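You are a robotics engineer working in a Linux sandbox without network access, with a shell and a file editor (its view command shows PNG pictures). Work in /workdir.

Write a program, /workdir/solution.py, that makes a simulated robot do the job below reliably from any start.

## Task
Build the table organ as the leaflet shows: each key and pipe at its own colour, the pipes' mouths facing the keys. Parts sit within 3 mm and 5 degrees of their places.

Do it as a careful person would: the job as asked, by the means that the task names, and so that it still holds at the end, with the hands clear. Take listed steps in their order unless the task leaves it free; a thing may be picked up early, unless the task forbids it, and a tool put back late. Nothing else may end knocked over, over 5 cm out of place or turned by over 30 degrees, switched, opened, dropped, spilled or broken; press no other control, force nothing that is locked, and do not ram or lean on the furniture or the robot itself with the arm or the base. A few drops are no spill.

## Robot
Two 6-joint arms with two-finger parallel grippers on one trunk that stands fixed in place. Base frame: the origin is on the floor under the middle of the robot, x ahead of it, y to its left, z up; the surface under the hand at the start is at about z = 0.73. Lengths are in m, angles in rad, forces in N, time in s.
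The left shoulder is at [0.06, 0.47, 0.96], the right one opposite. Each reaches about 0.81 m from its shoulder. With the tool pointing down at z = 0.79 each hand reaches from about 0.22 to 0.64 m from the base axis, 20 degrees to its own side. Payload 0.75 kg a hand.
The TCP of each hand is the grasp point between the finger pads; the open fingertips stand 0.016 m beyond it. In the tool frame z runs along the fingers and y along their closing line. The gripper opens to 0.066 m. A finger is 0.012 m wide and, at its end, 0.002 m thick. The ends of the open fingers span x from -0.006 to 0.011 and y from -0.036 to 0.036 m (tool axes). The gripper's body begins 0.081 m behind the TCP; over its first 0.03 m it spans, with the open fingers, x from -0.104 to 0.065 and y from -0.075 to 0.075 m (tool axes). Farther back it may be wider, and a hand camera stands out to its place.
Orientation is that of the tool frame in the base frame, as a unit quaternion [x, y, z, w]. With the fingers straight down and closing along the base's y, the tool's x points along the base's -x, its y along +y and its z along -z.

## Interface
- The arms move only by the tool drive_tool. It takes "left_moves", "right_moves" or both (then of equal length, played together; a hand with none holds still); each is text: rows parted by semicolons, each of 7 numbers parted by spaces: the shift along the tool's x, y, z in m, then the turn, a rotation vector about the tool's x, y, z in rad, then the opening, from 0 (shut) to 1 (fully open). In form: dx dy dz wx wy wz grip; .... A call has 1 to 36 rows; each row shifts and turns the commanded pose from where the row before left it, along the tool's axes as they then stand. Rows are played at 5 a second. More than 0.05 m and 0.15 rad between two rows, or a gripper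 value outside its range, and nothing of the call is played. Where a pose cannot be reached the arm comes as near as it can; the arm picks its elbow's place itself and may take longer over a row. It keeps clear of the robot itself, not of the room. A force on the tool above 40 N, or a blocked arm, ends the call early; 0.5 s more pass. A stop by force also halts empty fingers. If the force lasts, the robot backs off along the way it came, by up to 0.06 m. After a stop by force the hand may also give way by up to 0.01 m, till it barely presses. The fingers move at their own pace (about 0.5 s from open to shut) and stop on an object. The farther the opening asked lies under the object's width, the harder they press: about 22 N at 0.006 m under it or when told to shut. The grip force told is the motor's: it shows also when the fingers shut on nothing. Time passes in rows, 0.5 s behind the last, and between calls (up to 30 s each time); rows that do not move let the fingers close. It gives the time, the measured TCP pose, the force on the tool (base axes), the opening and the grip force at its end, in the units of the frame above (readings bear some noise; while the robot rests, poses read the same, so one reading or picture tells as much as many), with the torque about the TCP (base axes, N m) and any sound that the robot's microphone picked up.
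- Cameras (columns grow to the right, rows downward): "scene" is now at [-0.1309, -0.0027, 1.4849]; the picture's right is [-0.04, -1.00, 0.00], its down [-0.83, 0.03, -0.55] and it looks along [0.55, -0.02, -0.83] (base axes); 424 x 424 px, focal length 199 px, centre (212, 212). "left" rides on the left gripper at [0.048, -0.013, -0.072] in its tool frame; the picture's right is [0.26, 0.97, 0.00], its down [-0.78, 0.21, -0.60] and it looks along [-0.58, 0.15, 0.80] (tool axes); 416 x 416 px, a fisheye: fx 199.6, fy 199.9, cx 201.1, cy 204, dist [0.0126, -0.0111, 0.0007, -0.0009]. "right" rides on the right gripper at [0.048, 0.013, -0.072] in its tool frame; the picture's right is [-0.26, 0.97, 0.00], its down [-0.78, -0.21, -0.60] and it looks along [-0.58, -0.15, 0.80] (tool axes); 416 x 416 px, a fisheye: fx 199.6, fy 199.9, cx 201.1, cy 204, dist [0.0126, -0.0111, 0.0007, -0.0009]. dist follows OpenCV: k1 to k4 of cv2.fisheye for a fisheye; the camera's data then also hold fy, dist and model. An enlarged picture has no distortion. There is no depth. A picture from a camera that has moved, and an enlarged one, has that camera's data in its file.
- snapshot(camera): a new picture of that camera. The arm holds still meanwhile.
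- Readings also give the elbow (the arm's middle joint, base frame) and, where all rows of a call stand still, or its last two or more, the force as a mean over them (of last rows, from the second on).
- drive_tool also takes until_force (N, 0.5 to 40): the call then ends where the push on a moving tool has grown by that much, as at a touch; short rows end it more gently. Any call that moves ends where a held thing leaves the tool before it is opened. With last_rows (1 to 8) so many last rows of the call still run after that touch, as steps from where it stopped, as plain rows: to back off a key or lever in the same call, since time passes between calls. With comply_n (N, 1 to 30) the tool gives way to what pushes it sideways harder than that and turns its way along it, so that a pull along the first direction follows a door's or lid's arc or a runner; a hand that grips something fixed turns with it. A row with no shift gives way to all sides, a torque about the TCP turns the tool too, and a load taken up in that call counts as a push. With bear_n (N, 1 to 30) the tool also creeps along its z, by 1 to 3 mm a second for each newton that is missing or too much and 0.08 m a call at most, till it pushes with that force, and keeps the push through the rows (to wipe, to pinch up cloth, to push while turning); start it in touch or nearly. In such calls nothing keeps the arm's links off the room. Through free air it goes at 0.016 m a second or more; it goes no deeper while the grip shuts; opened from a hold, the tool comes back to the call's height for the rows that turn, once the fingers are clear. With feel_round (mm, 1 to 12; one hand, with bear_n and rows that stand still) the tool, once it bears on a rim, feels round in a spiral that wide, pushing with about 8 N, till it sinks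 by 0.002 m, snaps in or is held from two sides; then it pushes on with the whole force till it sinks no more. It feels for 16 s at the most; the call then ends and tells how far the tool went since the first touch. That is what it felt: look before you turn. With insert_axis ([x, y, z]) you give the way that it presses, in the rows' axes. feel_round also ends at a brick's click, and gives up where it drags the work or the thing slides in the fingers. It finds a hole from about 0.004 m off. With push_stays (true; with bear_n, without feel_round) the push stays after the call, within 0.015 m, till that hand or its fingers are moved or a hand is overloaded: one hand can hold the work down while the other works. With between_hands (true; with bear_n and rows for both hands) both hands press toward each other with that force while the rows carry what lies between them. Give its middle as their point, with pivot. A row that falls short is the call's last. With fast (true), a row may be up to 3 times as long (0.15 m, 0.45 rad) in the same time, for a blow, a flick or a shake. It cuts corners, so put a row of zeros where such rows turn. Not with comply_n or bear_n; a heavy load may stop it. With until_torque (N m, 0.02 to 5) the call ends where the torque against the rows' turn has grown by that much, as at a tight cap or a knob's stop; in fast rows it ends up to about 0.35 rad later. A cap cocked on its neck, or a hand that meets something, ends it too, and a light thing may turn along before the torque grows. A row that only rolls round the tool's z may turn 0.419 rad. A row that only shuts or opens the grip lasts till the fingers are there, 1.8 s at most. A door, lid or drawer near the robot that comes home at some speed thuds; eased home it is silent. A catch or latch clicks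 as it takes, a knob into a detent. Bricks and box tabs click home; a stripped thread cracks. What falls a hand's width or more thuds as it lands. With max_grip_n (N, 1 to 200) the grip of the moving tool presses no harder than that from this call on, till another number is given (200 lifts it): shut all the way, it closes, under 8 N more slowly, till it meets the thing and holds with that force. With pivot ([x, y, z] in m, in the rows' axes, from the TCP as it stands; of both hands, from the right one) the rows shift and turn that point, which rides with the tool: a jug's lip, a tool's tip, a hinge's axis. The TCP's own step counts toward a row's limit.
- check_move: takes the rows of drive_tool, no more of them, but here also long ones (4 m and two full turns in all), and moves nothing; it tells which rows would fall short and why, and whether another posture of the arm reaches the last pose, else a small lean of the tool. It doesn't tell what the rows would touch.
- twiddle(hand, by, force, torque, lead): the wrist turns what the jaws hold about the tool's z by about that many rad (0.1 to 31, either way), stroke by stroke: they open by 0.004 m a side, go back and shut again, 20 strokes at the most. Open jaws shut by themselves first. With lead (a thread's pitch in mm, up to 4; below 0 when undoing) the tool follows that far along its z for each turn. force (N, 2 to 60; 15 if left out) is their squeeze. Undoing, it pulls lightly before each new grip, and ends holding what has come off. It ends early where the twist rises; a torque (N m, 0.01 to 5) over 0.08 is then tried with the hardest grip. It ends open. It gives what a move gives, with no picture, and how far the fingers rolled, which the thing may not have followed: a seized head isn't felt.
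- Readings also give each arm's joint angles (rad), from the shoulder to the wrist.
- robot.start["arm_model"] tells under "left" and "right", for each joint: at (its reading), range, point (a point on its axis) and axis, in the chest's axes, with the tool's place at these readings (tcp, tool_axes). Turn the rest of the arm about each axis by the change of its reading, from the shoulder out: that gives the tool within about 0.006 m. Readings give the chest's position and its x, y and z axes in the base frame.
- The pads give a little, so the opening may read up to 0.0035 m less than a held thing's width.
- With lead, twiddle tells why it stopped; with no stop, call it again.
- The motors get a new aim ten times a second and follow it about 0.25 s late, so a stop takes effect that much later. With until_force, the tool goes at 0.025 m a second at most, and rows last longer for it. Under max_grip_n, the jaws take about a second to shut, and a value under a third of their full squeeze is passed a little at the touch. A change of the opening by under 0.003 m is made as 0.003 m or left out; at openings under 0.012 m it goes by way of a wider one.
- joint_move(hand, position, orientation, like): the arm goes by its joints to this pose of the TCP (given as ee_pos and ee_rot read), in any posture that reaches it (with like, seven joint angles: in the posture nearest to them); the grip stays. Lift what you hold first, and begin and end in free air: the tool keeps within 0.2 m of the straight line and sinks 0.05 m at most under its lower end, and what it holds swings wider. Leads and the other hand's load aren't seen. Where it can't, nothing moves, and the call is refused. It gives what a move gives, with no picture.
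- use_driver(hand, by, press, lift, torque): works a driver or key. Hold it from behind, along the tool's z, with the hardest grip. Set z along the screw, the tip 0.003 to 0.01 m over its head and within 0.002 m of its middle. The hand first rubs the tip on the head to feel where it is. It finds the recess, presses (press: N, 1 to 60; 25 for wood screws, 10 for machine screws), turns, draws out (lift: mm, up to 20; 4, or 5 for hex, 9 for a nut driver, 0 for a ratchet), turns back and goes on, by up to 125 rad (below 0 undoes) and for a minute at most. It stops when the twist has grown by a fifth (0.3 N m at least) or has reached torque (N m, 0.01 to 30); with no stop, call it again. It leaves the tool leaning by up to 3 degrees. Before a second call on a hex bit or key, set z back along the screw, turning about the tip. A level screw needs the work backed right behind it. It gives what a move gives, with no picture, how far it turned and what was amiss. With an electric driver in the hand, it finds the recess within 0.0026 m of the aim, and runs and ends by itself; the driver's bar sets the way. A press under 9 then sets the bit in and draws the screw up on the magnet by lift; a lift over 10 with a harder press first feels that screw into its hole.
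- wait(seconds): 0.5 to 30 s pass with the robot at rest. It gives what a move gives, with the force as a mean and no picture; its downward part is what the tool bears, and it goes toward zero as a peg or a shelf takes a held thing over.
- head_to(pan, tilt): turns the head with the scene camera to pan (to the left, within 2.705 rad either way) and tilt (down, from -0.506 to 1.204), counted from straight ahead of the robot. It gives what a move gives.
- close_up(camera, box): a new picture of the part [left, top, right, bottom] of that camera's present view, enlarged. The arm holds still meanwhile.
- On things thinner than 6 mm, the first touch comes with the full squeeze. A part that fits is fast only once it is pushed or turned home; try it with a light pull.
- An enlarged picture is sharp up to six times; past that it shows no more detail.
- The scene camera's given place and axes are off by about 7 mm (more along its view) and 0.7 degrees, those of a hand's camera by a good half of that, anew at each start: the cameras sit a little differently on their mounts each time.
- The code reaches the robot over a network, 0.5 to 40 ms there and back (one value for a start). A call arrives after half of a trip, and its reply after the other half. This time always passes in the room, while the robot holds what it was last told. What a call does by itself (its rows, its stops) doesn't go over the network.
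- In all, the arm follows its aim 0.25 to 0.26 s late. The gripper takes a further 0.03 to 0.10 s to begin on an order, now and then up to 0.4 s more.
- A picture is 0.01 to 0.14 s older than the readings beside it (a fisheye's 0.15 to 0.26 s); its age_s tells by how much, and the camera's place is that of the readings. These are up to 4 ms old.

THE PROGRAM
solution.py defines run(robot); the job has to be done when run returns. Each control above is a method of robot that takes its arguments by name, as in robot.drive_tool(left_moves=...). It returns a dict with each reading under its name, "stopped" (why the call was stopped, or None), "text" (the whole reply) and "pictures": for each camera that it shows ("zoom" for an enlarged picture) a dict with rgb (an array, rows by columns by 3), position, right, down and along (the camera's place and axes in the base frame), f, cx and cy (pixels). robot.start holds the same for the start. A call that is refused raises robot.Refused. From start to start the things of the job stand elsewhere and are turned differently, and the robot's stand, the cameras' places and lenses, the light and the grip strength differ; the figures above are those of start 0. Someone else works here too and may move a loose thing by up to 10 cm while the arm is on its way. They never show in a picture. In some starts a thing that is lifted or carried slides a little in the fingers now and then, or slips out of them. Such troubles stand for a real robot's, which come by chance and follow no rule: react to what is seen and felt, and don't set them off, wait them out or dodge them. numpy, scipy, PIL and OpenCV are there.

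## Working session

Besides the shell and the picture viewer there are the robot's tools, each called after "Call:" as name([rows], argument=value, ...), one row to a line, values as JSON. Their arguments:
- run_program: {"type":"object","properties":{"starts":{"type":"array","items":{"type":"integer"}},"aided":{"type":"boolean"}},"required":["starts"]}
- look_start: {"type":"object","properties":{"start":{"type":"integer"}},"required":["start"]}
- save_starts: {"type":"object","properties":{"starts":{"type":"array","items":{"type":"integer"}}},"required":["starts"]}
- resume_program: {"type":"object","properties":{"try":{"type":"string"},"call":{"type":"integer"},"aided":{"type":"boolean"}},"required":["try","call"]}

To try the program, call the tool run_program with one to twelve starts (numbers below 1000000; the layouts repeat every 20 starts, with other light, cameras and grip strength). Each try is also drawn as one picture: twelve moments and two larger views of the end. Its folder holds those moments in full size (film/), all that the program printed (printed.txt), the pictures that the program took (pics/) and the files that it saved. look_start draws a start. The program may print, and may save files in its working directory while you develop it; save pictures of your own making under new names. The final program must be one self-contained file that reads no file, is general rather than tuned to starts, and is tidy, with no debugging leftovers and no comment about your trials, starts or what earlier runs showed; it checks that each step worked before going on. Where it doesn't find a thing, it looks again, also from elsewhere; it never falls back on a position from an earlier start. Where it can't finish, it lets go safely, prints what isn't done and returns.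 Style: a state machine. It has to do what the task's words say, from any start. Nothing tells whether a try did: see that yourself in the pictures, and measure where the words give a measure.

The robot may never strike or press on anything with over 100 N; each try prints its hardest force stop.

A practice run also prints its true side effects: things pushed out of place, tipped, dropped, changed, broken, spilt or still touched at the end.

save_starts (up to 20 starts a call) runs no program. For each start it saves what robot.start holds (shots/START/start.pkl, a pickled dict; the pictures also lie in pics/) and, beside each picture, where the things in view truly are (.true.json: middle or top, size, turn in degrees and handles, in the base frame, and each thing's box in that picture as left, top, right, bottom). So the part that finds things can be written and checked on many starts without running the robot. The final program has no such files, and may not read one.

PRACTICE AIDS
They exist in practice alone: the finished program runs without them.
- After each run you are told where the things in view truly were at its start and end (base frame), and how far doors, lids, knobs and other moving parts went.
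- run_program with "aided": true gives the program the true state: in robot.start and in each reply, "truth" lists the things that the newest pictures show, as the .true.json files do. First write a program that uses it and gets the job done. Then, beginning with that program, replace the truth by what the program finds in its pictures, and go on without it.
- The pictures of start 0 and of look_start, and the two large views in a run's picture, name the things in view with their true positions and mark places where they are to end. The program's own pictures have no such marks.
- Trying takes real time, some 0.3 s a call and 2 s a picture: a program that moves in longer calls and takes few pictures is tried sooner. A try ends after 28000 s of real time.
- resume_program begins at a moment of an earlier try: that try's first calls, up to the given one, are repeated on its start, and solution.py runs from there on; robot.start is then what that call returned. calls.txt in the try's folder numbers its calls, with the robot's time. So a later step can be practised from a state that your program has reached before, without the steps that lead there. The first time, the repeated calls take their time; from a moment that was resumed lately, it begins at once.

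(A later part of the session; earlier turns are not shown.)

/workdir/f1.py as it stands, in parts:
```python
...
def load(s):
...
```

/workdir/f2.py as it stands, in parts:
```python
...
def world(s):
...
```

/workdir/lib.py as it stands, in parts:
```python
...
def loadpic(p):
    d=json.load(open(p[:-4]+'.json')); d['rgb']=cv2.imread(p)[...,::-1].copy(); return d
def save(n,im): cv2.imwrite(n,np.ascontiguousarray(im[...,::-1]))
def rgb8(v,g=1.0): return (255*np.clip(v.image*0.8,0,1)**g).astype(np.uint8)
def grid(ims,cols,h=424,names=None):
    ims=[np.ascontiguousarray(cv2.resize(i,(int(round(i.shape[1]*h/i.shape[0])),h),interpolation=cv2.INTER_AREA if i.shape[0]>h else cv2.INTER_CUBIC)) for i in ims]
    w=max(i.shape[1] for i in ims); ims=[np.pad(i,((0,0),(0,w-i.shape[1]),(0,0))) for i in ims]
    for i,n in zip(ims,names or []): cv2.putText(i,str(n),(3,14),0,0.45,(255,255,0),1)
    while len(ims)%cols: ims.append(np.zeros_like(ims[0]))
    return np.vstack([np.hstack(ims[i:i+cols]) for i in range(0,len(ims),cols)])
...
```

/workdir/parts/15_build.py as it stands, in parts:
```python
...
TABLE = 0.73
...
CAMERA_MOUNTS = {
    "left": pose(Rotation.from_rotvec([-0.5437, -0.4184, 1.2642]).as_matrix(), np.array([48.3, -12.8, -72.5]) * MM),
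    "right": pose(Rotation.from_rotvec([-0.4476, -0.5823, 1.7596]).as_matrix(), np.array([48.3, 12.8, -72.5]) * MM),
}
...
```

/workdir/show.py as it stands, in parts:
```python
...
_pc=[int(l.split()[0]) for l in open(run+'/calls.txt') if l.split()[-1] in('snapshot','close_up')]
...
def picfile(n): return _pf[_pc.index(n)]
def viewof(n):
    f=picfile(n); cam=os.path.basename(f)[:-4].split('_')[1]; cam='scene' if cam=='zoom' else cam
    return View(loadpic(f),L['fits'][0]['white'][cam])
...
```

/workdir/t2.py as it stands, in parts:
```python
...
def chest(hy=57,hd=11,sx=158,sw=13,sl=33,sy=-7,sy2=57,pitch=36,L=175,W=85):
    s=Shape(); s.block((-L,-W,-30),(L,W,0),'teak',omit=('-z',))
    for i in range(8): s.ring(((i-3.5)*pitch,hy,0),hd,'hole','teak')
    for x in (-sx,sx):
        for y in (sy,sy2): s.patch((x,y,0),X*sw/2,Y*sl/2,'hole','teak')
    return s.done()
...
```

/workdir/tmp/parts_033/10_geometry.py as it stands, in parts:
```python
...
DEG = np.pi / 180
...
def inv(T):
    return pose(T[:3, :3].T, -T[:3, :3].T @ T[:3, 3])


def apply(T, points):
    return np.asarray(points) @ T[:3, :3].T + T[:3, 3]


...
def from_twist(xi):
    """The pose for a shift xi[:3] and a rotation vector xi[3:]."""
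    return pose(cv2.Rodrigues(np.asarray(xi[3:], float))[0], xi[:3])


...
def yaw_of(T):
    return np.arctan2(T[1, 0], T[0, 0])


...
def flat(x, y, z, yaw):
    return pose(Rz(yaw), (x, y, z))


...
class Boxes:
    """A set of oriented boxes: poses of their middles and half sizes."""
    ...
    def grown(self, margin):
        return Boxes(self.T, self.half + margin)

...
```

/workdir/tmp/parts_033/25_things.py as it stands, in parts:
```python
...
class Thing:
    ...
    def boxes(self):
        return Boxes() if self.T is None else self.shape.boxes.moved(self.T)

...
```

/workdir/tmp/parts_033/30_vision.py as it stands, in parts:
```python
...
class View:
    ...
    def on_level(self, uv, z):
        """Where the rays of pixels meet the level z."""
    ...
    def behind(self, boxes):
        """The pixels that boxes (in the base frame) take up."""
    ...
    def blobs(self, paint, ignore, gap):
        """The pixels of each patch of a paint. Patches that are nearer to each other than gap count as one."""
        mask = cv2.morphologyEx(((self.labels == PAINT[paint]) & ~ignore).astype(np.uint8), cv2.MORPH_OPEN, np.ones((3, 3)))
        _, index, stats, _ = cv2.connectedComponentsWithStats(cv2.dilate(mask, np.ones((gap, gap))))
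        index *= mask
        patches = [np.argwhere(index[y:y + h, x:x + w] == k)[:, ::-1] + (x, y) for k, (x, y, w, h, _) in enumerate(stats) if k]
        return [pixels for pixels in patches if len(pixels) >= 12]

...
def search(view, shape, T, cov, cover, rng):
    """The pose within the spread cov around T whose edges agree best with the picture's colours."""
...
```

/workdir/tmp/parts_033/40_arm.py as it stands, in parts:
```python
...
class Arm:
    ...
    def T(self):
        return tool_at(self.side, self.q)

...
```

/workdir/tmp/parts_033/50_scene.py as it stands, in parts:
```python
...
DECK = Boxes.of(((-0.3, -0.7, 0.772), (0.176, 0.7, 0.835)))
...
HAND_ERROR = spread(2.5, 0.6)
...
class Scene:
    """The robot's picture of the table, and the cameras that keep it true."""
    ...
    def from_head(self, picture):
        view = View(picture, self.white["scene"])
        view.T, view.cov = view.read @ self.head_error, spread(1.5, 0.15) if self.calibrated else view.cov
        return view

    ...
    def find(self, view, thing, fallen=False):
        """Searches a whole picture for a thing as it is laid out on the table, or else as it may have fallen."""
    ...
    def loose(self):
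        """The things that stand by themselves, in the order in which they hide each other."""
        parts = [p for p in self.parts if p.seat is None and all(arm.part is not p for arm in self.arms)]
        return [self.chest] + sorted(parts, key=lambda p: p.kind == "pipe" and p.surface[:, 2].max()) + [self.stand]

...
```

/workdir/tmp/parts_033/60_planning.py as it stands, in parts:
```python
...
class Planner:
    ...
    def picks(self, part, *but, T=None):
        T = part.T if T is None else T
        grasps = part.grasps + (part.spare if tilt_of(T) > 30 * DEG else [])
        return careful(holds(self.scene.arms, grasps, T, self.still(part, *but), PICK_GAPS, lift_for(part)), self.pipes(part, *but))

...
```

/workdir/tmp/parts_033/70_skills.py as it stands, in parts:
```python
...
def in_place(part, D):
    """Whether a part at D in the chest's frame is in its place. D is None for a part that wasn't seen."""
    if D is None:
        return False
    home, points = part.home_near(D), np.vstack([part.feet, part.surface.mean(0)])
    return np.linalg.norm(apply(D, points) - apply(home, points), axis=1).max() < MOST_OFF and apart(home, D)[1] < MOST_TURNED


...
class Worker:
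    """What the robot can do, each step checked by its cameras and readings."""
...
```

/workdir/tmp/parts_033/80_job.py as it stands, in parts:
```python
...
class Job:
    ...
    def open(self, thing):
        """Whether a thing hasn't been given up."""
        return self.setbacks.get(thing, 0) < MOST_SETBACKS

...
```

```bash
cd /workdir && cat parts/40_arm.py; ls runs/033_start177 | head; grep -h -c "isn't where it was" runs/03[0-3]*/full.txt | tr '\n' ' '
```

```text
# ---------------------------------------------------------------- moving an arm

READING_STEP = 2 * np.pi / 4096
FRICTION = np.array([1.5, 1.1, 2.0, 3.0, 6.0, 3.0]) * 1e-3
FRICTION_PER_LOAD = np.array([0, 1.7, 1.6, 0, 0, 0]) * 1e-3
SAG_PER_LOAD = np.array([0, 2.95, 1.8, 0, 5.0, 0]) * 1e-3
LONGEST_MOVE = np.array([0.7, 0.7, 0.7, 1.0, 0.9, 1.8])
STRAIGHT_WRIST = 0.15
STRAIGHT_ELBOW = 0.25
FOLDED = (-0.6, 1.9, 0.0, 1.2, 0.0)


class Trouble(Exception):
    """A step didn't work."""


def allowed(q, margin=0.0):
    return bool((q > LOWEST - margin).all() and (q < HIGHEST + margin).all())


def partway(a, b, t):
    """Joint angles between two others, kept off the straight wrist, where a pose doesn't tell the two rolls apart."""
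    q = a + (b - a) * t
    q[4] = np.copysign(max(abs(q[4]), STRAIGHT_WRIST), q[4])
    return q


def gravity_load(side, q):
    """Rough torques (N m) that the arm's weight puts on its joints."""
    shoulder, (elbow, wrist, T) = shoulder_of(side), chain(side, q)
    across, forearm = Rz(SIDES[side] * q[0]) @ Y, (wrist - elbow) / FOREARM
    roll = SIDES[side] * forearm
    pitch = Rotation.from_rotvec(q[3] * roll).apply(across)
    joints = ((shoulder, Z), (shoulder, across), (elbow, across), (wrist, roll), (wrist, pitch), (wrist, SIDES[side] * T[:3, 2]))
    weights = ((1, 10, (shoulder + elbow) / 2), (2, 8, (elbow + wrist) / 2), (5, 9, apply(T, (-0.02, 0, -0.12))))
    return np.array([sum(w * np.cross(axis, Z) @ (centre - point) for last, w, centre in weights if j <= last)
                     for j, (point, axis) in enumerate(joints)])


def limb_box(a, b):
    return Boxes([pose(Rotation.align_vectors([b - a], [Z])[0].as_matrix(), (a + b) / 2)],
                 [(0.85 * LIMB_RADIUS, 0.85 * LIMB_RADIUS, np.linalg.norm(b - a) / 2)])


def arm_boxes(side, q, opening):
    elbow, wrist, T = chain(side, q)
    return (HAND_BODY + finger_boxes(opening)).moved(T) + limb_box(shoulder_of(side), elbow) + limb_box(elbow, wrist)


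def arm_room(side, q, points, obstacles, limit):
    """The clearance of the forearm and of points that ride with the tool, also from each other."""
    elbow, wrist, T = chain(side, q)
    bones, along = np.linspace(elbow, wrist, 11), (wrist - elbow) / FOREARM
    outer = apply(T, points[points[:, 2] > -0.146]) - elbow
    aside = np.linalg.norm(outer - np.clip(outer @ along, 0, FOREARM - 0.04)[:, None] * along, axis=1)
    return min(obstacles.clearance(apply(T, points), limit), obstacles.clearance(bones, limit + LIMB_RADIUS) - LIMB_RADIUS,
               3 * (aside.min() - LIMB_RADIUS))


class Arm:
    """One arm. Its joint angles q are the readings plus the calibrated offsets."""

    def __init__(self, robot, side):
        self.robot, self.side = robot, side
        self.mount = CAMERA_MOUNTS[side]
        self.offset, self.trim = np.zeros(6), np.zeros((2, 6))
        self.read = self.command = np.array(robot.start[side + "_joint angles"])[JOINTS] + READING_STEP / 2
        self.opening = self.width = robot.start[side + "_gripper_width"]
        self.way, self.settled = np.zeros(6), True
        self.part = self.grasp = self.planned = None
        self.learnt_at = self.read

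    @property
    def q(self):
        return self.read + self.offset

    @property
    def T(self):
        return tool_at(self.side, self.q)

    def boxes(self):
        return arm_boxes(self.side, self.q, self.width)

    def points(self):
        """Points of the hand and of what it holds, in the tool frame."""
        load = [apply(inv(self.grasp), self.part.surface)] if self.part else []
        return np.vstack([HAND_POINTS, finger_points(self.width)] + load)

    def note(self, reply):
        self.read = np.array(reply[self.side + "_joint angles"])[JOINTS] + READING_STEP / 2
        self.width = reply[self.side + "_gripper_width"]
        if self.part:
            self.part.T = self.T @ inv(self.grasp)

    def nearby(self, T, like):
        return [q for q in postures(self.side, T) if np.abs(q - like).max() < 1.3 and allowed(q, RESERVE)]

    def solve(self, T, like=None):
        """The joint angles for T that are nearest to like, or to the present ones."""
        like = self.q if like is None else like
        found = self.nearby(T, like)
        if not found:
            raise Trouble(f"the {self.side} arm can't reach there")
        return min(found, key=lambda q: np.abs(q - like).sum())

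    def aim(self, q, way):
        """The command that brings the joints to rest at q when each arrives in its direction way."""
        load = gravity_load(self.side, q)
        lead = way * (FRICTION + FRICTION_PER_LOAD * np.abs(load)) - SAG_PER_LOAD * load
        command = q - self.offset + lead + self.trim[(way > 0).astype(int), range(6)]
        return np.clip(command, LOWEST - 1.3 * RESERVE, HIGHEST + 1.3 * RESERVE)

    def move(self, q, way=None, splits=4):
        """One move by the joints, toward q. If it is refused, it is made in halves, and a short one as a row."""
        before = self.q
        way = np.where(q > before, 1.0, -1.0) if way is None else way
        command = self.aim(q, way)
        T = tool_at(self.side, command)
        try:
            reply = self.robot.joint_move(hand=self.side, position=T[:3, 3].tolist(), like=np.insert(command, 2, 0).tolist(),
                                          orientation=Rotation.from_matrix(T[:3, :3]).as_quat().tolist())
        except self.robot.Refused as refusal:
            if np.abs(q - before).max() < 0.15:
                self.drive([command])
            elif splits:
                self.move(partway(before, q, 0.5), splits=splits - 1)
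                self.move(q, way, splits - 1)
            else:
                raise Trouble(f"a move of the {self.side} arm was refused: {refusal}")
        else:
            self.arrive(reply, command)
        self.way = way
        if np.abs(q - self.q).max() > 0.08:
            raise Trouble(f"the {self.side} arm fell short")

    def arrive(self, reply, command):
        self.note(reply)
        self.command, self.settled = self.read if reply["stopped"] else command, False
        if reply["stopped"]:
            raise Trouble(f"the {self.side} arm was stopped: {reply['stopped']}")

    def unlock(self):
        """Frees an elbow that has passed through its straight posture, which only one long move does."""
        if self.q[2] < STRAIGHT_ELBOW:
            self.move(np.r_[self.q[0], FOLDED], splits=0)

    def settle(self):
        if not self.settled:
            self.note(self.robot.wait(seconds=0.5))
            self.settled = True

    def step(self, q, way=None):
        """Moves to q and comes to rest. What a joint misses by is learnt for its next move in that direction."""
        before = self.q
        self.move(q, way)
        self.settle()
        learn = np.flatnonzero(self.way * (self.q - before) > (3e-3 if way is None else -1e-3))
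        gain = 0.5 if np.abs(q - self.learnt_at).max() < 0.1 else 0.8
        self.trim[(self.way[learn] > 0).astype(int), learn] += gain * (q - self.q)[learn]
        self.trim, self.learnt_at = np.clip(self.trim, -0.02, 0.02), q

    def follow(self, path):
        for q in path:
            start = self.q
            count = max(1, int(np.ceil(np.abs((q - start) / LONGEST_MOVE).max())))
            for k in range(1, count):
                self.move(partway(start, q, k / count))
            self.move(q)

    def way_between(self, start, end):
        """The direction in which each joint turns, all in all, when the tool goes from start to end."""
        q = self.solve(start)
        return np.where(self.solve(end, q) > q, 1.0, -1.0)

    def approach(self, T, direction, way):
        """Comes to T with every joint arriving in its direction way, which makes small corrections exact."""
        q = self.solve(T)
        behind = way * (q - self.q)
        if (behind < np.where(way == self.way, -0.4e-3, 2e-3)).any():
            self.move(self.solve(shift(*-0.004 * direction) @ T, q) - 4e-3 * way)
        self.step(q, way)

    def drive(self, commands):
        """Plays rows through the given joint commands."""
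        poses = [tool_at(self.side, self.command)]
        for T in (tool_at(self.side, c) for c in commands):
            last, count = poses[-1], int(max(np.array(apart(poses[-1], T)) / (0.04, 0.12))) + 1
            poses += [between(last, T, k / count) for k in range(1, count + 1)]
        grip = min(self.opening / FULL_OPENING, 1)
        rows = [" ".join(f"{v:.6f}" for v in (*to_twist(inv(A) @ B), grip)) for A, B in zip(poses, poses[1:])]
        self.arrive(self.robot.drive_tool(**{self.side + "_moves": "; ".join(rows)}), commands[-1])

    def glide(self, goal, pace=0.012, way=None):
        """A straight move of the tool to goal, by at most pace a row."""
        start, q = self.T, self.q
        distance, angle = apart(start, goal)
        count = int(np.clip(np.ceil(max(distance / pace, angle / 0.08)), 1, 30))
        path = [q] + [q := self.solve(between(start, goal, k / count), q) for k in range(1, count + 1)]
        ways = [np.where(b > a, 1.0, -1.0) if way is None else way for a, b in zip(path, path[1:])]
        self.way = ways[-1]
        self.drive([self.aim(q, w) for q, w in zip(path, ways[:1] + ways)])

    def feel_in(self):
        """Presses the held part down and feels round until it sinks."""
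        reply = self.robot.drive_tool(**{self.side + "_moves": "0 0 0 0 0 0 0; 0 0 0 0 0 0 0"}, bear_n=10, feel_round=3,
                                      insert_axis=(-Z @ self.T[:3, :3]).tolist())
        self.note(reply)
        if reply["stopped"]:
            self.command = self.read
        self.drive([self.aim(self.solve(raised(self.T, -0.002)), self.way)] * 2)

    def grip(self, opening):
        self.opening = min(opening, FULL_OPENING)
        self.drive([self.command] * 2)
calls.txt
film
film.png
full.txt
log.pkl
pics
printed.txt
solution.py
0 5 0 0 1 0 0 11 4 1 1 0 5 0 1 0 0 0 0 2 1 0 1 0 1 0 0 1 0 0 0 0 0 0 0 0 0 3 0 0 1 0 1 0 1 0 0 0 
```

```bash
cd /workdir && cat > t46.py <<'E'
exec(open('f2.py').read().split("if __name__")[0])
for s in range(20):
    w=world(s); sc=w.scene; P=sc.parts
    ks=[apply(p.T,p.surface)[:,0].min() for p in P[:8] if p.T is not None]
    print(s,'rail',P[8].T[:2,3].round(3),int(yaw_of(P[8].T)/DEG),'minx %.3f'%apply(P[8].T,P[8].surface)[:,0].min(),'rack',P[9].T[:2,3].round(3),int(yaw_of(P[9].T)/DEG),'keys minx %.3f'%min(ks),'stand minx %.3f'%apply(sc.stand.T,sc.stand.surface)[:,0].min(),'chest',sc.chest.T[:2,3].round(2))
w=world(17); sc=w.scene; r=sc.parts[8]
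for x in (0.24,0.22,0.21,0.205,0.2,0.195,0.19):
    r.T=flat(x,-.143,TABLE,yaw_of(r.T)); A=w.planner.picks(r); print(x,len(A),[(round(h.cost,1),h.grasp.leans,h.gap) for h in A[:4]])
E
python t46.py; grep -h -A2 -B1 "isn't where it was" runs/0[23]*/full.txt | grep -E "found|where" | cut -c1-110 | head -60
```

```text
0 rail [0.271 0.009] -91 minx 0.252 rack [ 0.358 -0.001] -95 keys minx 0.271 stand minx 0.347 chest [ 0.5  -0.03]
1 rail [0.225 0.056] -91 minx 0.206 rack [0.282 0.026] -92 keys minx 0.204 stand minx 0.364 chest [ 0.45 -0.05]
2 rail [0.259 0.022] -91 minx 0.240 rack [0.342 0.027] -85 keys minx 0.244 stand minx 0.414 chest [0.48 0.02]
3 rail [ 0.278 -0.01 ] -89 minx 0.259 rack [0.358 0.013] -90 keys minx 0.252 stand minx 0.355 chest [0.49 0.01]
4 rail [ 0.263 -0.049] -88 minx 0.241 rack [0.326 0.024] -92 keys minx 0.308 stand minx 0.480 chest [ 0.49 -0.01]
5 rail [ 0.265 -0.043] -96 minx 0.232 rack [ 0.352 -0.054] -98 keys minx 0.266 stand minx 0.349 chest [ 0.49 -0.05]
6 rail [ 0.266 -0.018] -95 minx 0.236 rack [0.346 0.   ] -91 keys minx 0.289 stand minx 0.257 chest [0.48 0.02]
7 rail [ 0.269 -0.088] -92 minx 0.247 rack [0.333 0.051] -92 keys minx 0.309 stand minx 0.446 chest [ 0.51 -0.03]
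8 rail [0.222 0.103] -87 minx 0.197 rack [ 0.287 -0.056] -87 keys minx 0.208 stand minx 0.338 chest [ 0.44 -0.06]
9 rail [ 0.315 -0.192] -95 minx 0.285 rack [ 0.398 -0.116] -91 keys minx 0.308 stand minx 0.426 chest [ 0.62 -0.06]
10 rail [ 0.317 -0.207] -90 minx 0.301 rack [ 0.397 -0.115] -87 keys minx 0.301 stand minx 0.439 chest [ 0.54 -0.15]
11 rail [0.3   0.068] -90 minx 0.284 rack [0.391 0.055] -87 keys minx 0.330 stand minx 0.350 chest [0.55 0.06]
12 rail [0.318 0.   ] -86 minx 0.291 rack [0.38  0.002] -90 keys minx 0.299 stand minx 0.470 chest [ 0.53 -0.04]
13 rail [ 0.275 -0.03 ] -93 minx 0.250 rack [ 0.335 -0.059] -90 keys minx 0.279 stand minx 0.433 chest [ 0.46 -0.06]
14 rail [0.24  0.034] -92 minx 0.218 rack [ 0.299 -0.08 ] -92 keys minx 0.202 stand minx 0.276 chest [0.55 0.  ]
15 rail [0.273 0.045] -89 minx 0.254 rack [ 0.346 -0.025] -91 keys minx 0.263 stand minx 0.468 chest [0.47 0.02]
16 rail [ 0.255 -0.033] -89 minx 0.236 rack [ 0.322 -0.031] -91 keys minx 0.266 stand minx 0.369 chest [0.48 0.01]
17 rail [ 0.24 -0.09] -89 minx 0.221 rack [ 0.299 -0.12 ] -89 keys minx 0.207 stand minx 0.224 chest [ 0.44 -0.1 ]
18 rail [0.215 0.072] -89 minx 0.196 rack [ 0.302 -0.027] -95 keys minx 0.202 stand minx 0.400 chest [ 0.53 -0.02]
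19 rail [ 0.249 -0.061] -90 minx 0.233 rack [0.298 0.025] -91 keys minx 0.267 stand minx 0.397 chest [0.48 0.02]
0.24 99 [(np.float64(0.2), False, 0.016), (np.float64(0.2), False, 0.016), (np.float64(0.3), False, 0.016), (np.float64(0.3), False, 0.016)]
0.22 60 [(np.float64(0.8), True, 0.016), (np.float64(0.8), True, 0.016), (np.float64(0.8), True, 0.016), (np.float64(0.8), True, 0.016)]
0.21 10 [(np.float64(2.2), True, 0.007), (np.float64(2.2), True, 0.007), (np.float64(2.2), True, 0.007), (np.float64(2.2), True, 0.007)]
0.205 0 []
0.2 0 []
0.195 0 []
0.19 0 []
Setback: the red key isn't where it was.
Setback: the red key isn't where it was.
  REFUSED 258 joint_move it found no way there; nothing moved
  REFUSED 259 joint_move it found no way there; nothing moved
Setback: the red key isn't where it was.
Setback: the red key isn't where it was.
Setback: the red key isn't where it was.
Setback: the red key isn't where it was.
Setback: the red key isn't where it was.
Setback: the yellow key isn't where it was.
  found 257 yellow key [ 558. -538.  730.] [-30.   0.   0.] 0.81
Setback: the yellow key isn't where it was.
  found 251 yellow key [ 468. -569.  730.] [-147.    0.    0.] 0.97
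Setback: the teal key isn't where it was.
Setback: the orange key isn't where it was.
  found 368 orange key [ 289. -480.  730.] [149.   0.   0.] 0.79
Setback: the red key isn't where it was.
  found 92 red key [ 614. -215.  730.] [-6.  0.  0.] 0.84
Setback: the purple key isn't where it was.
  found 689 purple key [ 481. -278.  730.] [-82.   0.   0.] 0.97
Setback: the orange key isn't where it was.
Setback: the teal key isn't where it was.
Setback: the teal key isn't where it was.
Setback: the teal key isn't where it was.
Setback: the teal key isn't where it was.
Setback: the teal key isn't where it was.
Setback: the red key isn't where it was.
  found 95 red key [ 533. -411.  730.] [-69.   0.   0.] 0.92
Setback: the red key isn't where it was.
Setback: the red pipe isn't where it was.
Setback: the red pipe isn't where it was.
Setback: the red pipe isn't where it was.
Setback: the orange pipe isn't where it was.
Setback: the orange pipe isn't where it was.
Setback: the orange pipe isn't where it was.
Setback: the orange pipe isn't where it was.
Setback: the yellow pipe isn't where it was.
Setback: the chest isn't where it was.
Setback: the chest isn't where it was.
Setback: the yellow pipe isn't where it was.
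Setback: the yellow pipe isn't where it was.
Setback: the yellow pipe isn't where it was.
Setback: the yellow pipe isn't where it was.
Setback: the red key isn't where it was.
  found 89 red key [ 459. -365.  730.] [-88.   0.   0.] 0.84
Setback: the teal key isn't where it was.
  found 491 teal key [ 323. -359.  730.] [-165.    0.    0.] 0.82
Setback: the pipe rack isn't where it was.
  REFUSED 775 joint_move it found no way there; nothing moved
Setback: the pipe rack isn't where it was.
  REFUSED 790 joint_move it found no way there; nothing moved
Setback: the pipe rack isn't where it was.
  found 1275 orange pipe [ 437. -112.  788.] [ 92.   7. -11.] 0.94
Setback: the orange pipe isn't where it was.
Setback: the orange pipe isn't where it was.
  found 1454 orange pipe [ 435. -112.  790.] [ 85.  -3. -10.] 0.97
Setback: the yellow key isn't where it was.
Setback: the red pipe isn't where it was.
Setback: the orange pipe isn't where it was.
  found 86 red key [ 459. -396.  730.] [-92.   0.   0.] 0.97
```

```bash
cd /workdir && cat t34.py; echo ------; cat t35.py; grep calibrated runs/033_start177/full.txt; cat parts/20_parts.py | sed -n 1,193p
```

```text
# search regression: t34.py RUN.START
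import sys,re; exec(open('t32.py').read().rsplit("if __name__",1)[0])
txt=open(run+'/full.txt').read(); ns=[int(n) for n in re.findall(r'survey \[(\d+)\]',txt)][:2]
old=Scene.credible; out=[]
def cred(sc,view,thing,fit,askew):
    if fit.least_share<.3: out.append('%s l%.2f s%.2f'%(thing.name,fit.least_share,fit.share))
    return old(sc,view,thing,fit,askew)
Scene.credible=cred
for n in ns:
    sc,v=scene_at(n); out.clear(); sc.search(v); bad=[]
    for t in sc.loose():
        F=[f for f in L['fits'] if f['name']==t.name and f['ok'] and f['pic']>ns[1]][:1]
        if t.T is not None and F and np.abs(t.extent(t.T)-t.extent(F[0]['cam']@F[0]['T'])).max()>(.03 if n<40 else .01): bad.append((t.name,(t.T[:3,3]*1e3).round(0).tolist()))
    was=re.search(r'survey \[%d\] missing (\[.*?\])'%n,txt)[1]; now=[t.name for t in sc.missing()]
    if str(now)!=was or bad or out: print(ARG[1],n,'was',was,'now',now,bad,out)
------
import sys; exec(open('t32.py').read().rsplit("if __name__",1)[0])
old=Scene.credible; Scene.credible=lambda sc,v,t,f,a:print('  l%.2f s%.2f'%(f.least_share,f.share),a) or old(sc,v,t,f,a)
n=int(ARG[2]); sc,v=scene_at(n); P={t.name:t for t in sc.loose()}; p=P[ARG[3].replace('_',' ')]
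for f in L['fits']:
    if f['pic']<=n and f['ok'] and f['name']!=p.name: P[f['name']].T=f['cam']@f['T']
p.handled=True; sc.search(v); print(p.T is not None and ((p.T[:3,3]*1e3).round(0),(Rotation.from_matrix(p.T[:3,:3]).as_euler('ZXY')/DEG).round(0)))
for m in map(int,ARG[4:]):
    p.T=None; v=viewof(m); v.T=[f['cam'] for f in L['fits'] if f['pic']==m][0]; v.cov=HAND_ERROR; t=time.time(); sc.search(v); print(m,p.T is not None and ((p.T[:3,3]*1e3).round(0),(Rotation.from_matrix(p.T[:3,:3]).as_euler('ZXY')/DEG).round(0)),time.time()-t)
calibrated [69] [array([-14.,  -7.,   1.,  56., -31., -14.]), array([  30.,    4.,   -4., -107.,   -1.,  -19.])] [array([ 2.1, -1. ,  3.1,  0.8, -1.9, -1.5]), array([-2. , -3.3, -5.4, -0.7, -5.6, -4.3])] [-1.   6.3  6.  -4.7  7.8 -3.7] [ 443.56 -101.39] -87.7
# ---------------------------------------------------------------- the parts

PIXEL_ORIGIN = 0.5
FISHEYE_RIM = 1.02
HAND_SHADOW = ((0.06, 0.115), (0.85, 0.0))
EDGE_STEP = 1.0 * MM
EDGE_NOISE = 0.5
EDGE_RUN = 45

# Colour in percent of the table's white; its range in the two colour ratios, in shade and in glare.
VIVID = (0.13, 0.18, 0.55, 0.25)
PAINTS = {
    "red": ((85, 29, 27), VIVID), "orange": ((103, 57, 24), VIVID), "yellow": ((99, 86, 26), VIVID),
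    "green": ((38, 74, 34), VIVID), "teal": ((22, 66, 68), (0.2, 0.16, 0.55, 0.25)),
    "blue": ((26, 43, 83), VIVID), "purple": ((55, 34, 75), VIVID), "pink": ((100, 62, 80), VIVID),
    "ivory": ((108, 106, 102), (0.07, 0.1, 0.55, 0.25)),
    "teak": ((66, 42, 30), (0.14, 0.18, 0.45, 0.3)),
    "pine": ((90, 76, 51), (0.08, 0.12, 0.5, 0.3)),
    "oak": ((68, 53, 37), (0.07, 0.1, 0.35, 0.2)),
    "grey": ((85, 85, 85), (0.06, 0.1, 0.4, 0.12)),
    "black": ((22, 22, 23), (0.2, 0.18, 1.0, 0.5)),
    "hole": ((24, 13, 7), (0.5, 0.6, 1.5, 0.6)),
    "dark": ((22, 21, 20), (1.5, 1.5, 1.5, 0.6)),
    "bore": ((48, 39, 23), (0.15, 0.25, 0.9, 0.35)),
}
PAINT = {name: i for i, name in enumerate(PAINTS)}
BLACK = PAINT["black"]
COLOURS = list(PAINTS)[:8]


class Shape:
    """A part's solid boxes and its edges, each with the two faces that meet in it. Built in mm."""

    def __init__(self):
        self.rows, self.boxes = [], Boxes()

    def edge(self, a, b, faces, smooth=False):
        """faces: for each side its normal, its direction away from the edge, and its paint."""
        a, b = np.array(a) * MM, np.array(b) * MM
        length = np.linalg.norm(b - a)
        for rank, s in enumerate(np.arange(1.2 * MM, length - 1.1 * MM, EDGE_STEP)):
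            self.rows.append((a + (b - a) * s / length, (b - a) / length, rank, faces, smooth))

    def solid(self, lo, hi):
        self.boxes += Boxes.of((np.array(lo) * MM, np.array(hi) * MM))

    def block(self, lo, hi, paint, omit=(), **face_paints):
        """A box with its edges; omit names faces (as "+z") whose edges don't show."""
        self.solid(lo, hi)
        ends = np.array([lo, hi], float)
        for k in range(3):
            i, j = (k + 1) % 3, (k + 2) % 3
            for si, sj in ((0, 0), (0, 1), (1, 0), (1, 1)):
                names = ["-+"[si] + "xyz"[i], "-+"[sj] + "xyz"[j]]
                if set(names) & set(omit):
                    continue
                a, b = ends.copy()
                a[i] = b[i] = ends[si, i]
                a[j] = b[j] = ends[sj, j]
                ni, nj = np.eye(3)[i] * (2 * si - 1), np.eye(3)[j] * (2 * sj - 1)
                paints = [face_paints.get(FACE_NAMES[n], paint) for n in names]
                self.edge(a, b, ((ni, -nj, paints[0]), (nj, -ni, paints[1])))

    def seam(self, a, b, normal, toward, paint, other):
        """The border between two paints on one face; paint lies toward the given direction."""
        self.edge(a, b, ((normal, toward, paint), (normal, -toward, other)))

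    def patch(self, centre, u, v, paint, ground):
        """A rectangle with the half sides u and v on a face whose normal is u x v."""
        centre, u, v = np.array([centre, u, v], float)
        normal = np.cross(u, v) / np.linalg.norm(np.cross(u, v))
        for out, side in ((u, v), (-u, v), (v, u), (-v, u)):
            self.seam(centre + out - side, centre + out + side, normal, -out / np.linalg.norm(out), paint, ground)

    def ring(self, centre, diameter, paint, ground, through=False):
        """A round hole in an upper face. What shows through an open one is unknown."""
        count = max(12, int(np.pi * diameter * MM / EDGE_STEP))
        for rank in range(count):
            out = Rz(2 * np.pi * rank / count) @ X
            inside = (-Z, -out, paint) if through else (Z, -out, paint)
            point = (np.array(centre) + out * diameter / 2) * MM
            self.rows.append((point, np.cross(Z, out), rank, ((Z, out, ground), inside), False))

    def rod(self, diameter, bottom, top, paint):
        """A round rod along z, which shows only by its outline."""
        for a in np.arange(12) * 30 * DEG:
            out, n1, n2 = (Rz(a + d) @ X for d in (0, -15 * DEG, 15 * DEG))
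            faces = ((n1, np.cross(n1, Z), paint), (n2, np.cross(Z, n2), paint))
            self.edge(out * diameter / 2 + bottom * Z, out * diameter / 2 + top * Z, faces, smooth=True)

    def done(self):
        self.points, self.tangents, self.ranks, self.smooth = (np.array([r[k] for r in self.rows]) for k in (0, 1, 2, 4))
        self.normals, self.inward = (np.array([[f[k] for f in r[3]] for r in self.rows]) for k in range(2))
        self.paints = np.array([[PAINT[f[2]] for f in r[3]] for r in self.rows])
        return self

    def joined(self, other, T, edges):
        """This shape with the solids, and perhaps the edges, of another one at T."""
        both = copy(self)
        both.boxes = self.boxes + other.boxes.moved(T)
        if edges:
            added = {"points": apply(T, other.points), "ranks": other.ranks, "smooth": other.smooth, "paints": other.paints}
            added.update({name: getattr(other, name) @ T[:3, :3].T for name in ("tangents", "normals", "inward")})
            for name, values in added.items():
                setattr(both, name, np.concatenate([getattr(self, name), values]))
        return both


FACE_NAMES = {"-x": "left", "+x": "right", "-y": "front", "+y": "back", "-z": "under", "+z": "top"}
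NOTE_X = (np.arange(8) - 3.5) * 36
SEMITONES = np.array([0, 2, 4, 5, 7, 9, 11, 12])
PIPE_HEIGHTS = 54 + 156 * 2 ** (-SEMITONES / 12)
PIPE_WIDTHS = 26 - 0.8 * np.arange(8)
CHEST_HEIGHT = 66
LIP_HEIGHT = 56 * MM
KEY_Y, RAIL_Y, RACK_Y, SLOT_X = -40, -8, 56, 158
STAND_HOLES = np.array(list(product((-87, -29, 29, 87), (-36.5, 36.5), (6,)))) * MM
ORGAN = np.array([(x, y, z) for x in (-175, 175) for y in (-85, 85) for z in (-CHEST_HEIGHT, 205)]) * MM


def chest_shape():
    """The origin is the middle of the top; the keys lie toward -y and red toward -x."""
    s = Shape()
    s.block((-175, -85, -10), (175, 85, 0), "teak", omit=("-z",))
    s.block((-174.4, -84.5, -32), (174.4, 84.5, -10), "teak", omit=("-z", "+z"))
    s.block((-174.4, -84, -64), (174.4, 84, -54), "teak", omit=("+z",))
    s.solid((-170, -80, -54), (170, 80, -32))
    for x, colour in zip(NOTE_X, COLOURS):
        s.ring((x, RACK_Y, 0), 10.4, "hole", "teak")
        for side in (-1, 1):
            s.seam((x + 13.15 * side, -84.7, -31), (x + 13.15 * side, -84.7, -15), -Y, -side * X, colour, "teak")
    for x in (-SLOT_X, SLOT_X):
        for y in (RAIL_Y, RACK_Y):
            s.patch((x, y, 0), 6.4 * X, 16.4 * Y, "hole", "teak")
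    return s.done()


def stand_shape():
    s = Shape()
    s.block((-115, -62, 0), (115, 62, 38), "oak")
    return s.done()


def key_shape(colour):
    """The origin is the middle of the underside; the ivory lies toward -y."""
    s = Shape()
    s.block((-10, -44, 0), (10, 44, 14), colour, omit=("+z",))
    s.block((-10, -44.8, 14), (10, -10, 16), "ivory", omit=("-z", "+y"), left=colour, right=colour, front=colour)
    s.seam((-10, -10, 16), (10, -10, 16), Z, -Y, "ivory", colour)
    for side in (-1, 1):
        s.edge((10 * side, -10, 14), (10 * side, 44, 14), ((Z, -side * X, colour), (side * X, -Z, colour)))
    s.edge((-10, 44, 14), (10, 44, 14), ((Z, -Y, colour), (Y, -Z, colour)))
    for y in (2, 32):
        s.ring((0, y, 14), 5.7, "dark", colour)
    return s.done()


def bridge_shape(paint, legs, height, hole=0, rounding=0.0):
    """The rail or the rack: a bar along x on two feet. The origin lies midway between their soles."""
    s = Shape()
    s.block(np.array([-164, -16, legs]) + rounding, np.array([164, 16, height]) - rounding, paint)
    for x in (-SLOT_X, SLOT_X):
        s.block((x - 6, -16, 0.5), (x + 6, 16, legs), "teak", omit=("+z",))
    for x in NOTE_X if hole else ():
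        s.ring((x, 0, height), hole, paint, paint, through=True)
    return s.done()


def pipe_shape(colour, width, height):
    """The origin is the tip of the foot; the mouth faces -y."""
    s, w = Shape(), width / 2
    s.block((-w, -w, 46), (w, w, height), "pine")
    s.block((-w + 0.3, -w - 3, 47), (w - 0.3, -w, 65), colour, omit=("+y",))
    s.patch((0, 0, height), (w - 3) * X, (w - 3) * Y, "bore", "pine")
    for z, toward in ((height - 18, Z), (height - 4, -Z)):
        s.seam((-w, -w, z), (w, -w, z), -Y, toward, colour, "pine")
    s.rod(14.8, 18, 46, "teak")
    s.rod(10, 1.5, 10.5, "teak")
    s.solid((-3.4, -3.4, 0), (3.4, 3.4, 18))
    s.solid((-5, -5, 18), (5, 5, 46))
    return s.done()


def finger_outline(opening):
    """The fingers' straight edges that their own camera sees, in the tool frame."""
    s, facing = Shape(), np.array([0.6, 0, -0.8])
    for side in (-1, 1):
        tip, corner, root, outer, flank = (
            np.array([(8.75, 0, 16.2), (-0.95, 0, 16.2), (-24.13, 6.47, -48), (8.6, 2.85, 16.2), (14.94, 15.19, -14)])
            + Y * opening / MM / 2) * (1, side, 1)
        for a, b, inward in ((tip, corner, side * Y), (corner, root, side * Y), (outer, flank, -side * Y - Z)):
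            s.edge(a, b, ((facing, inward, "black"), (-facing, inward, "black")))
    return s.done()
```

```bash
cd /workdir && cat t32.py; cat ed.py; cat build.sh
```

```text
import sys; ARG=sys.argv[:]
exec(open('show.py').read().rsplit("if __name__",1)[0])
class FR: pass
def scene_at(n):
    R=FR(); R.start=pickle.load(open('shots/%d/start.pkl'%(int(ARG[1].split('.')[1])%20),'rb')); sc=Scene(R); sc.white=L['fits'][0]['white']; sc.calibrated=n>40
    for a in sc.arms: a.read=posture_for(a.side,[pose(DOWN,np.array(PARKING)*(1,-SIDES[a.side],1))])[1][0]
    tiles=[loadpic(picfile(n-2+k)) for k in range(3)]; cams={f['pic']:f['cam'] for f in L['fits']}
    v=sc.from_head({**tiles[0],'rgb':np.hstack([t['rgb'] for t in tiles])}); v.T=cams[n]
    return sc,v
if __name__=='__main__':
    sc,v=scene_at(int(ARG[2])); rail=sc.parts[8]
    robot=v.behind(DECK.grown(0.003)+sc.arms[0].boxes()+sc.arms[1].boxes())
    for px in v.blobs('black',robot,1):
        p=v.on_level(px,TABLE+.035); print(len(px),(p.min(0)*1e3).round(0),(p.max(0)*1e3).round(0))
    for g in guesses(v,rail.rests,TABLE,(robot,robot)): print([((T[:2,3]*1e3).round(0).tolist(),round(yaw_of(T)/DEG)) for T in g[:4]])
    for f in L['fits']:
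        if f['pic']==int(ARG[2]) and f['name']=='key rail': print(((f['cam']@f['T0'])[:3,3]*1e3).round(0),((f['cam']@f['T'])[:3,3]*1e3).round(0),round(yaw_of(f['cam']@f['T'])/DEG,1),round(f['share'],2))
    im=(np.clip(v.image,0,1)*255).astype(np.uint8); im[(v.labels==BLACK)&~robot]=(255,0,0); h,w=im.shape[:2]
    cv2.imwrite('tmp/show.png',im[int(h*.72):int(h*.95),int(w*.2):int(w*.9),::-1])
def sub(f,a,b,n=1):
    s=open('/workdir/parts/'+f).read(); assert s.count(a)>=1,(f,a); assert n==0 or s.count(a)==n,(f,a,s.count(a)); open('/workdir/parts/'+f,'w').write(s.replace(a,b))
def span(f,a,b,new):
    s=open('/workdir/parts/'+f).read(); i=s.index(a); j=s.index(b,i+1) if b else len(s); open('/workdir/parts/'+f,'w').write(s[:i]+new+s[j:])
#!/bin/bash
# build.sh [extra files]
cd /workdir; python - "$@" <<'P'
import glob,sys
s='\n\n'.join(open(f).read().rstrip('\n')+'\n' for f in sorted(glob.glob('parts/*.py')))
for f in sys.argv[1:]: s+=open(f).read()
open('solution.py','w').write(s); compile(s,'solution.py','exec')
P
```

```bash
cd /workdir && cat > rp.py <<'E'
# replay: exec after setting sys.argv[1]=RUN.START ; at(n) -> worker, view
import sys,re; ARG=sys.argv[:]
exec(open('show.py').read().rsplit("if __name__",1)[0])
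class FR: pass
TXT=open(run+'/full.txt').read()
def at(n,over=False):
    R=FR(); R.start=pickle.load(open('shots/%d/start.pkl'%(int(ARG[1].split('.')[1])%20),'rb')); w=Worker(R); sc=w.scene; sc.white=L['fits'][0]['white']; sc.calibrated=True; sc.clutter=Boxes()
    line=re.search(r'calibrated \[\d+\] (.*)',TXT)[1]; v=np.array(re.findall(r'-?\d+\.?\d*',line),float)*1e-3
    for k,a in enumerate(sc.arms):
        a.offset=v[6*k:6*k+6]; a.mount=CAMERA_MOUNTS[a.side]@from_twist(v[12+6*k:18+6*k])
        M=[m for m in L['moves'] if m[0]==a.side and m[5]<=n]; a.read=M[-1][3]
    sc.head_error=from_twist(v[24:30]); P={t.name:t for t in sc.loose()}
    for f in L['fits']:
        if f['pic']<=n and f['ok']: P[f['name']].T=f['cam']@f['T']
    for p in sc.parts:
        if p.T is not None and in_place(p,inv(sc.chest.T)@p.T): p.seat=inv(sc.chest.T)@p.T
    sc.head=viewof(_pc[0])
    if over:
        tiles=[loadpic(picfile(n-2+k)) for k in range(3)]; return w,sc.from_head({**tiles[0],'rgb':np.hstack([t['rgb'] for t in tiles])})
    view=viewof(n)
    if view.from_afar: return w,sc.from_head(view.picture)
    a=sc.arms['right' in picfile(n)]; view.T,view.cov=a.T@a.mount,HAND_ERROR
    return w,view
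def txt(T): return None if T is None else ((T[:3,3]*1e3).round(0).tolist(),(Rotation.from_matrix(T[:3,:3]).as_euler('ZXY')/DEG).round(0).tolist())
E
cat > t47.py <<'E'
# t47.py RUN.START name n[o] ... : search for a thing
exec(open('rp.py').read())
old=Scene.measure
def m(sc,v,t,*a,**k):
    f=old(sc,v,t,*a,**{**k,'least':0}); print('     try',txt(a[1]),'->',f and (txt(f.T),'%.2f %d l%.2f'%(f.share,f.found,f.least_share))); return f if f and f.share>=k.get('least',.5) else None
Scene.measure=m
for a in ARG[3:]:
    w,v=at(int(a.rstrip('o')),a.endswith('o')); sc=w.scene; p={t.name:t for t in sc.loose()+sc.parts}[ARG[2].replace('_',' ')]; p.T=p.seat=None
    t=time.time(); f=sc.find(v,p); print(a,f and (txt(f.T),'%.2f'%f.share),'%.1fs'%(time.time()-t))
E
python t47.py 33.177 key_rail 519 528o 532 540
```

```text
519 None 0.0s
528o None 0.0s
     try ([165.0, -398.0, 730.0], [92.0, 0.0, 0.0]) -> None
     try ([165.0, -398.0, 730.0], [-88.0, 0.0, 0.0]) -> None
532 None 0.1s
     try ([153.0, -142.0, 730.0], [142.0, 0.0, 0.0]) -> None
     try ([153.0, -142.0, 730.0], [-38.0, 0.0, 0.0]) -> None
540 None 0.2s
```

```bash
cd /workdir && cat > t48.py <<'E'
exec(open('rp.py').read())
ims=[]
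for a in ARG[2:]:
    w,v=at(int(a.rstrip('o')),a.endswith('o')); sc=w.scene
    robot=v.behind(DECK.grown(0.008)+sc.arms[0].boxes()+sc.arms[1].boxes())
    im=rgb8(v); im[robot]=im[robot]//2+np.array([0,0,100],np.uint8)
    for px in v.blobs('black',robot,1):
        im[px[:,1],px[:,0]]=(255,0,0); p=v.on_level(px,TABLE+.035)
        if len(px)>100: print(a,len(px),(p.min(0)*1e3).round(0),(p.max(0)*1e3).round(0))
    if a.endswith('o'): h,w_=im.shape[:2]; im=im[int(h*.55):,int(w_*.42):int(w_*.75)]
    ims.append(im)
save('tmp/show.png',grid(ims,2,500))
E
python t48.py 33.177 519 532 540 528o
```

```text
519 4495 [ 276. -290.  765.] [ 404. -202.  765.]
519 13330 [ 180. -198.  765.] [237. -16. 765.]
519 138 [ 160. -191.  765.] [ 175. -183.  765.]
519 2603 [  29. -213.  765.] [ 106. -135.  765.]
519 180 [ 298. -186.  765.] [ 308. -174.  765.]
519 223 [ 297. -150.  765.] [ 308. -137.  765.]
519 788 [ 320. -127.  765.] [335. -70. 765.]
519 197 [ 296. -113.  765.] [ 308. -100.  765.]
519 563 [283. -78. 765.] [309. -31. 765.]
519 1001 [-22392.  24455.   7501.] [-12454.  32417.  12563.]
519 405 [22482. 15409.  8884.] [32515. 19864. 13069.]
532 12424 [ 112. -616.  765.] [ 198. -147.  765.]
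532 972 [ 345. -364.  765.] [ 482. -272.  765.]
532 586 [ 372. -510.  765.] [ 478. -471.  765.]
532 195 [ 413. -885.  765.] [ 503. -742.  765.]
532 1001 [24057. 22831. 18322.] [31240. 36826. 27589.]
532 405 [ 25084. -38388.  16428.] [ 30791. -25664.  22955.]
540 4481 [ 258. -416.  765.] [ 395. -303.  765.]
540 12479 [  31. -256.  765.] [236.   9. 765.]
540 985 [315. -95. 765.] [392.  58. 765.]
540 586 [ 409. -170.  765.] [ 515. -112.  765.]
540 960 [ -748. 34127. 18579.] [ 6884. 48005. 27601.]
540 405 [ 35331. -12817.  16683.] [47457. -4964. 23286.]
528o 310 [ 841. -242.  765.] [ 888. -184.  765.]
528o 14620 [305. 568. 765.] [ 810. 1011.  765.]
528o 643 [ 667. -592.  765.] [ 704. -455.  765.]
528o 145 [ 617. -330.  765.] [ 639. -301.  765.]
528o 2620 [ 410. -979.  765.] [ 590. -768.  765.]
528o 1511 [ 349. -859.  765.] [ 394. -769.  765.]
```

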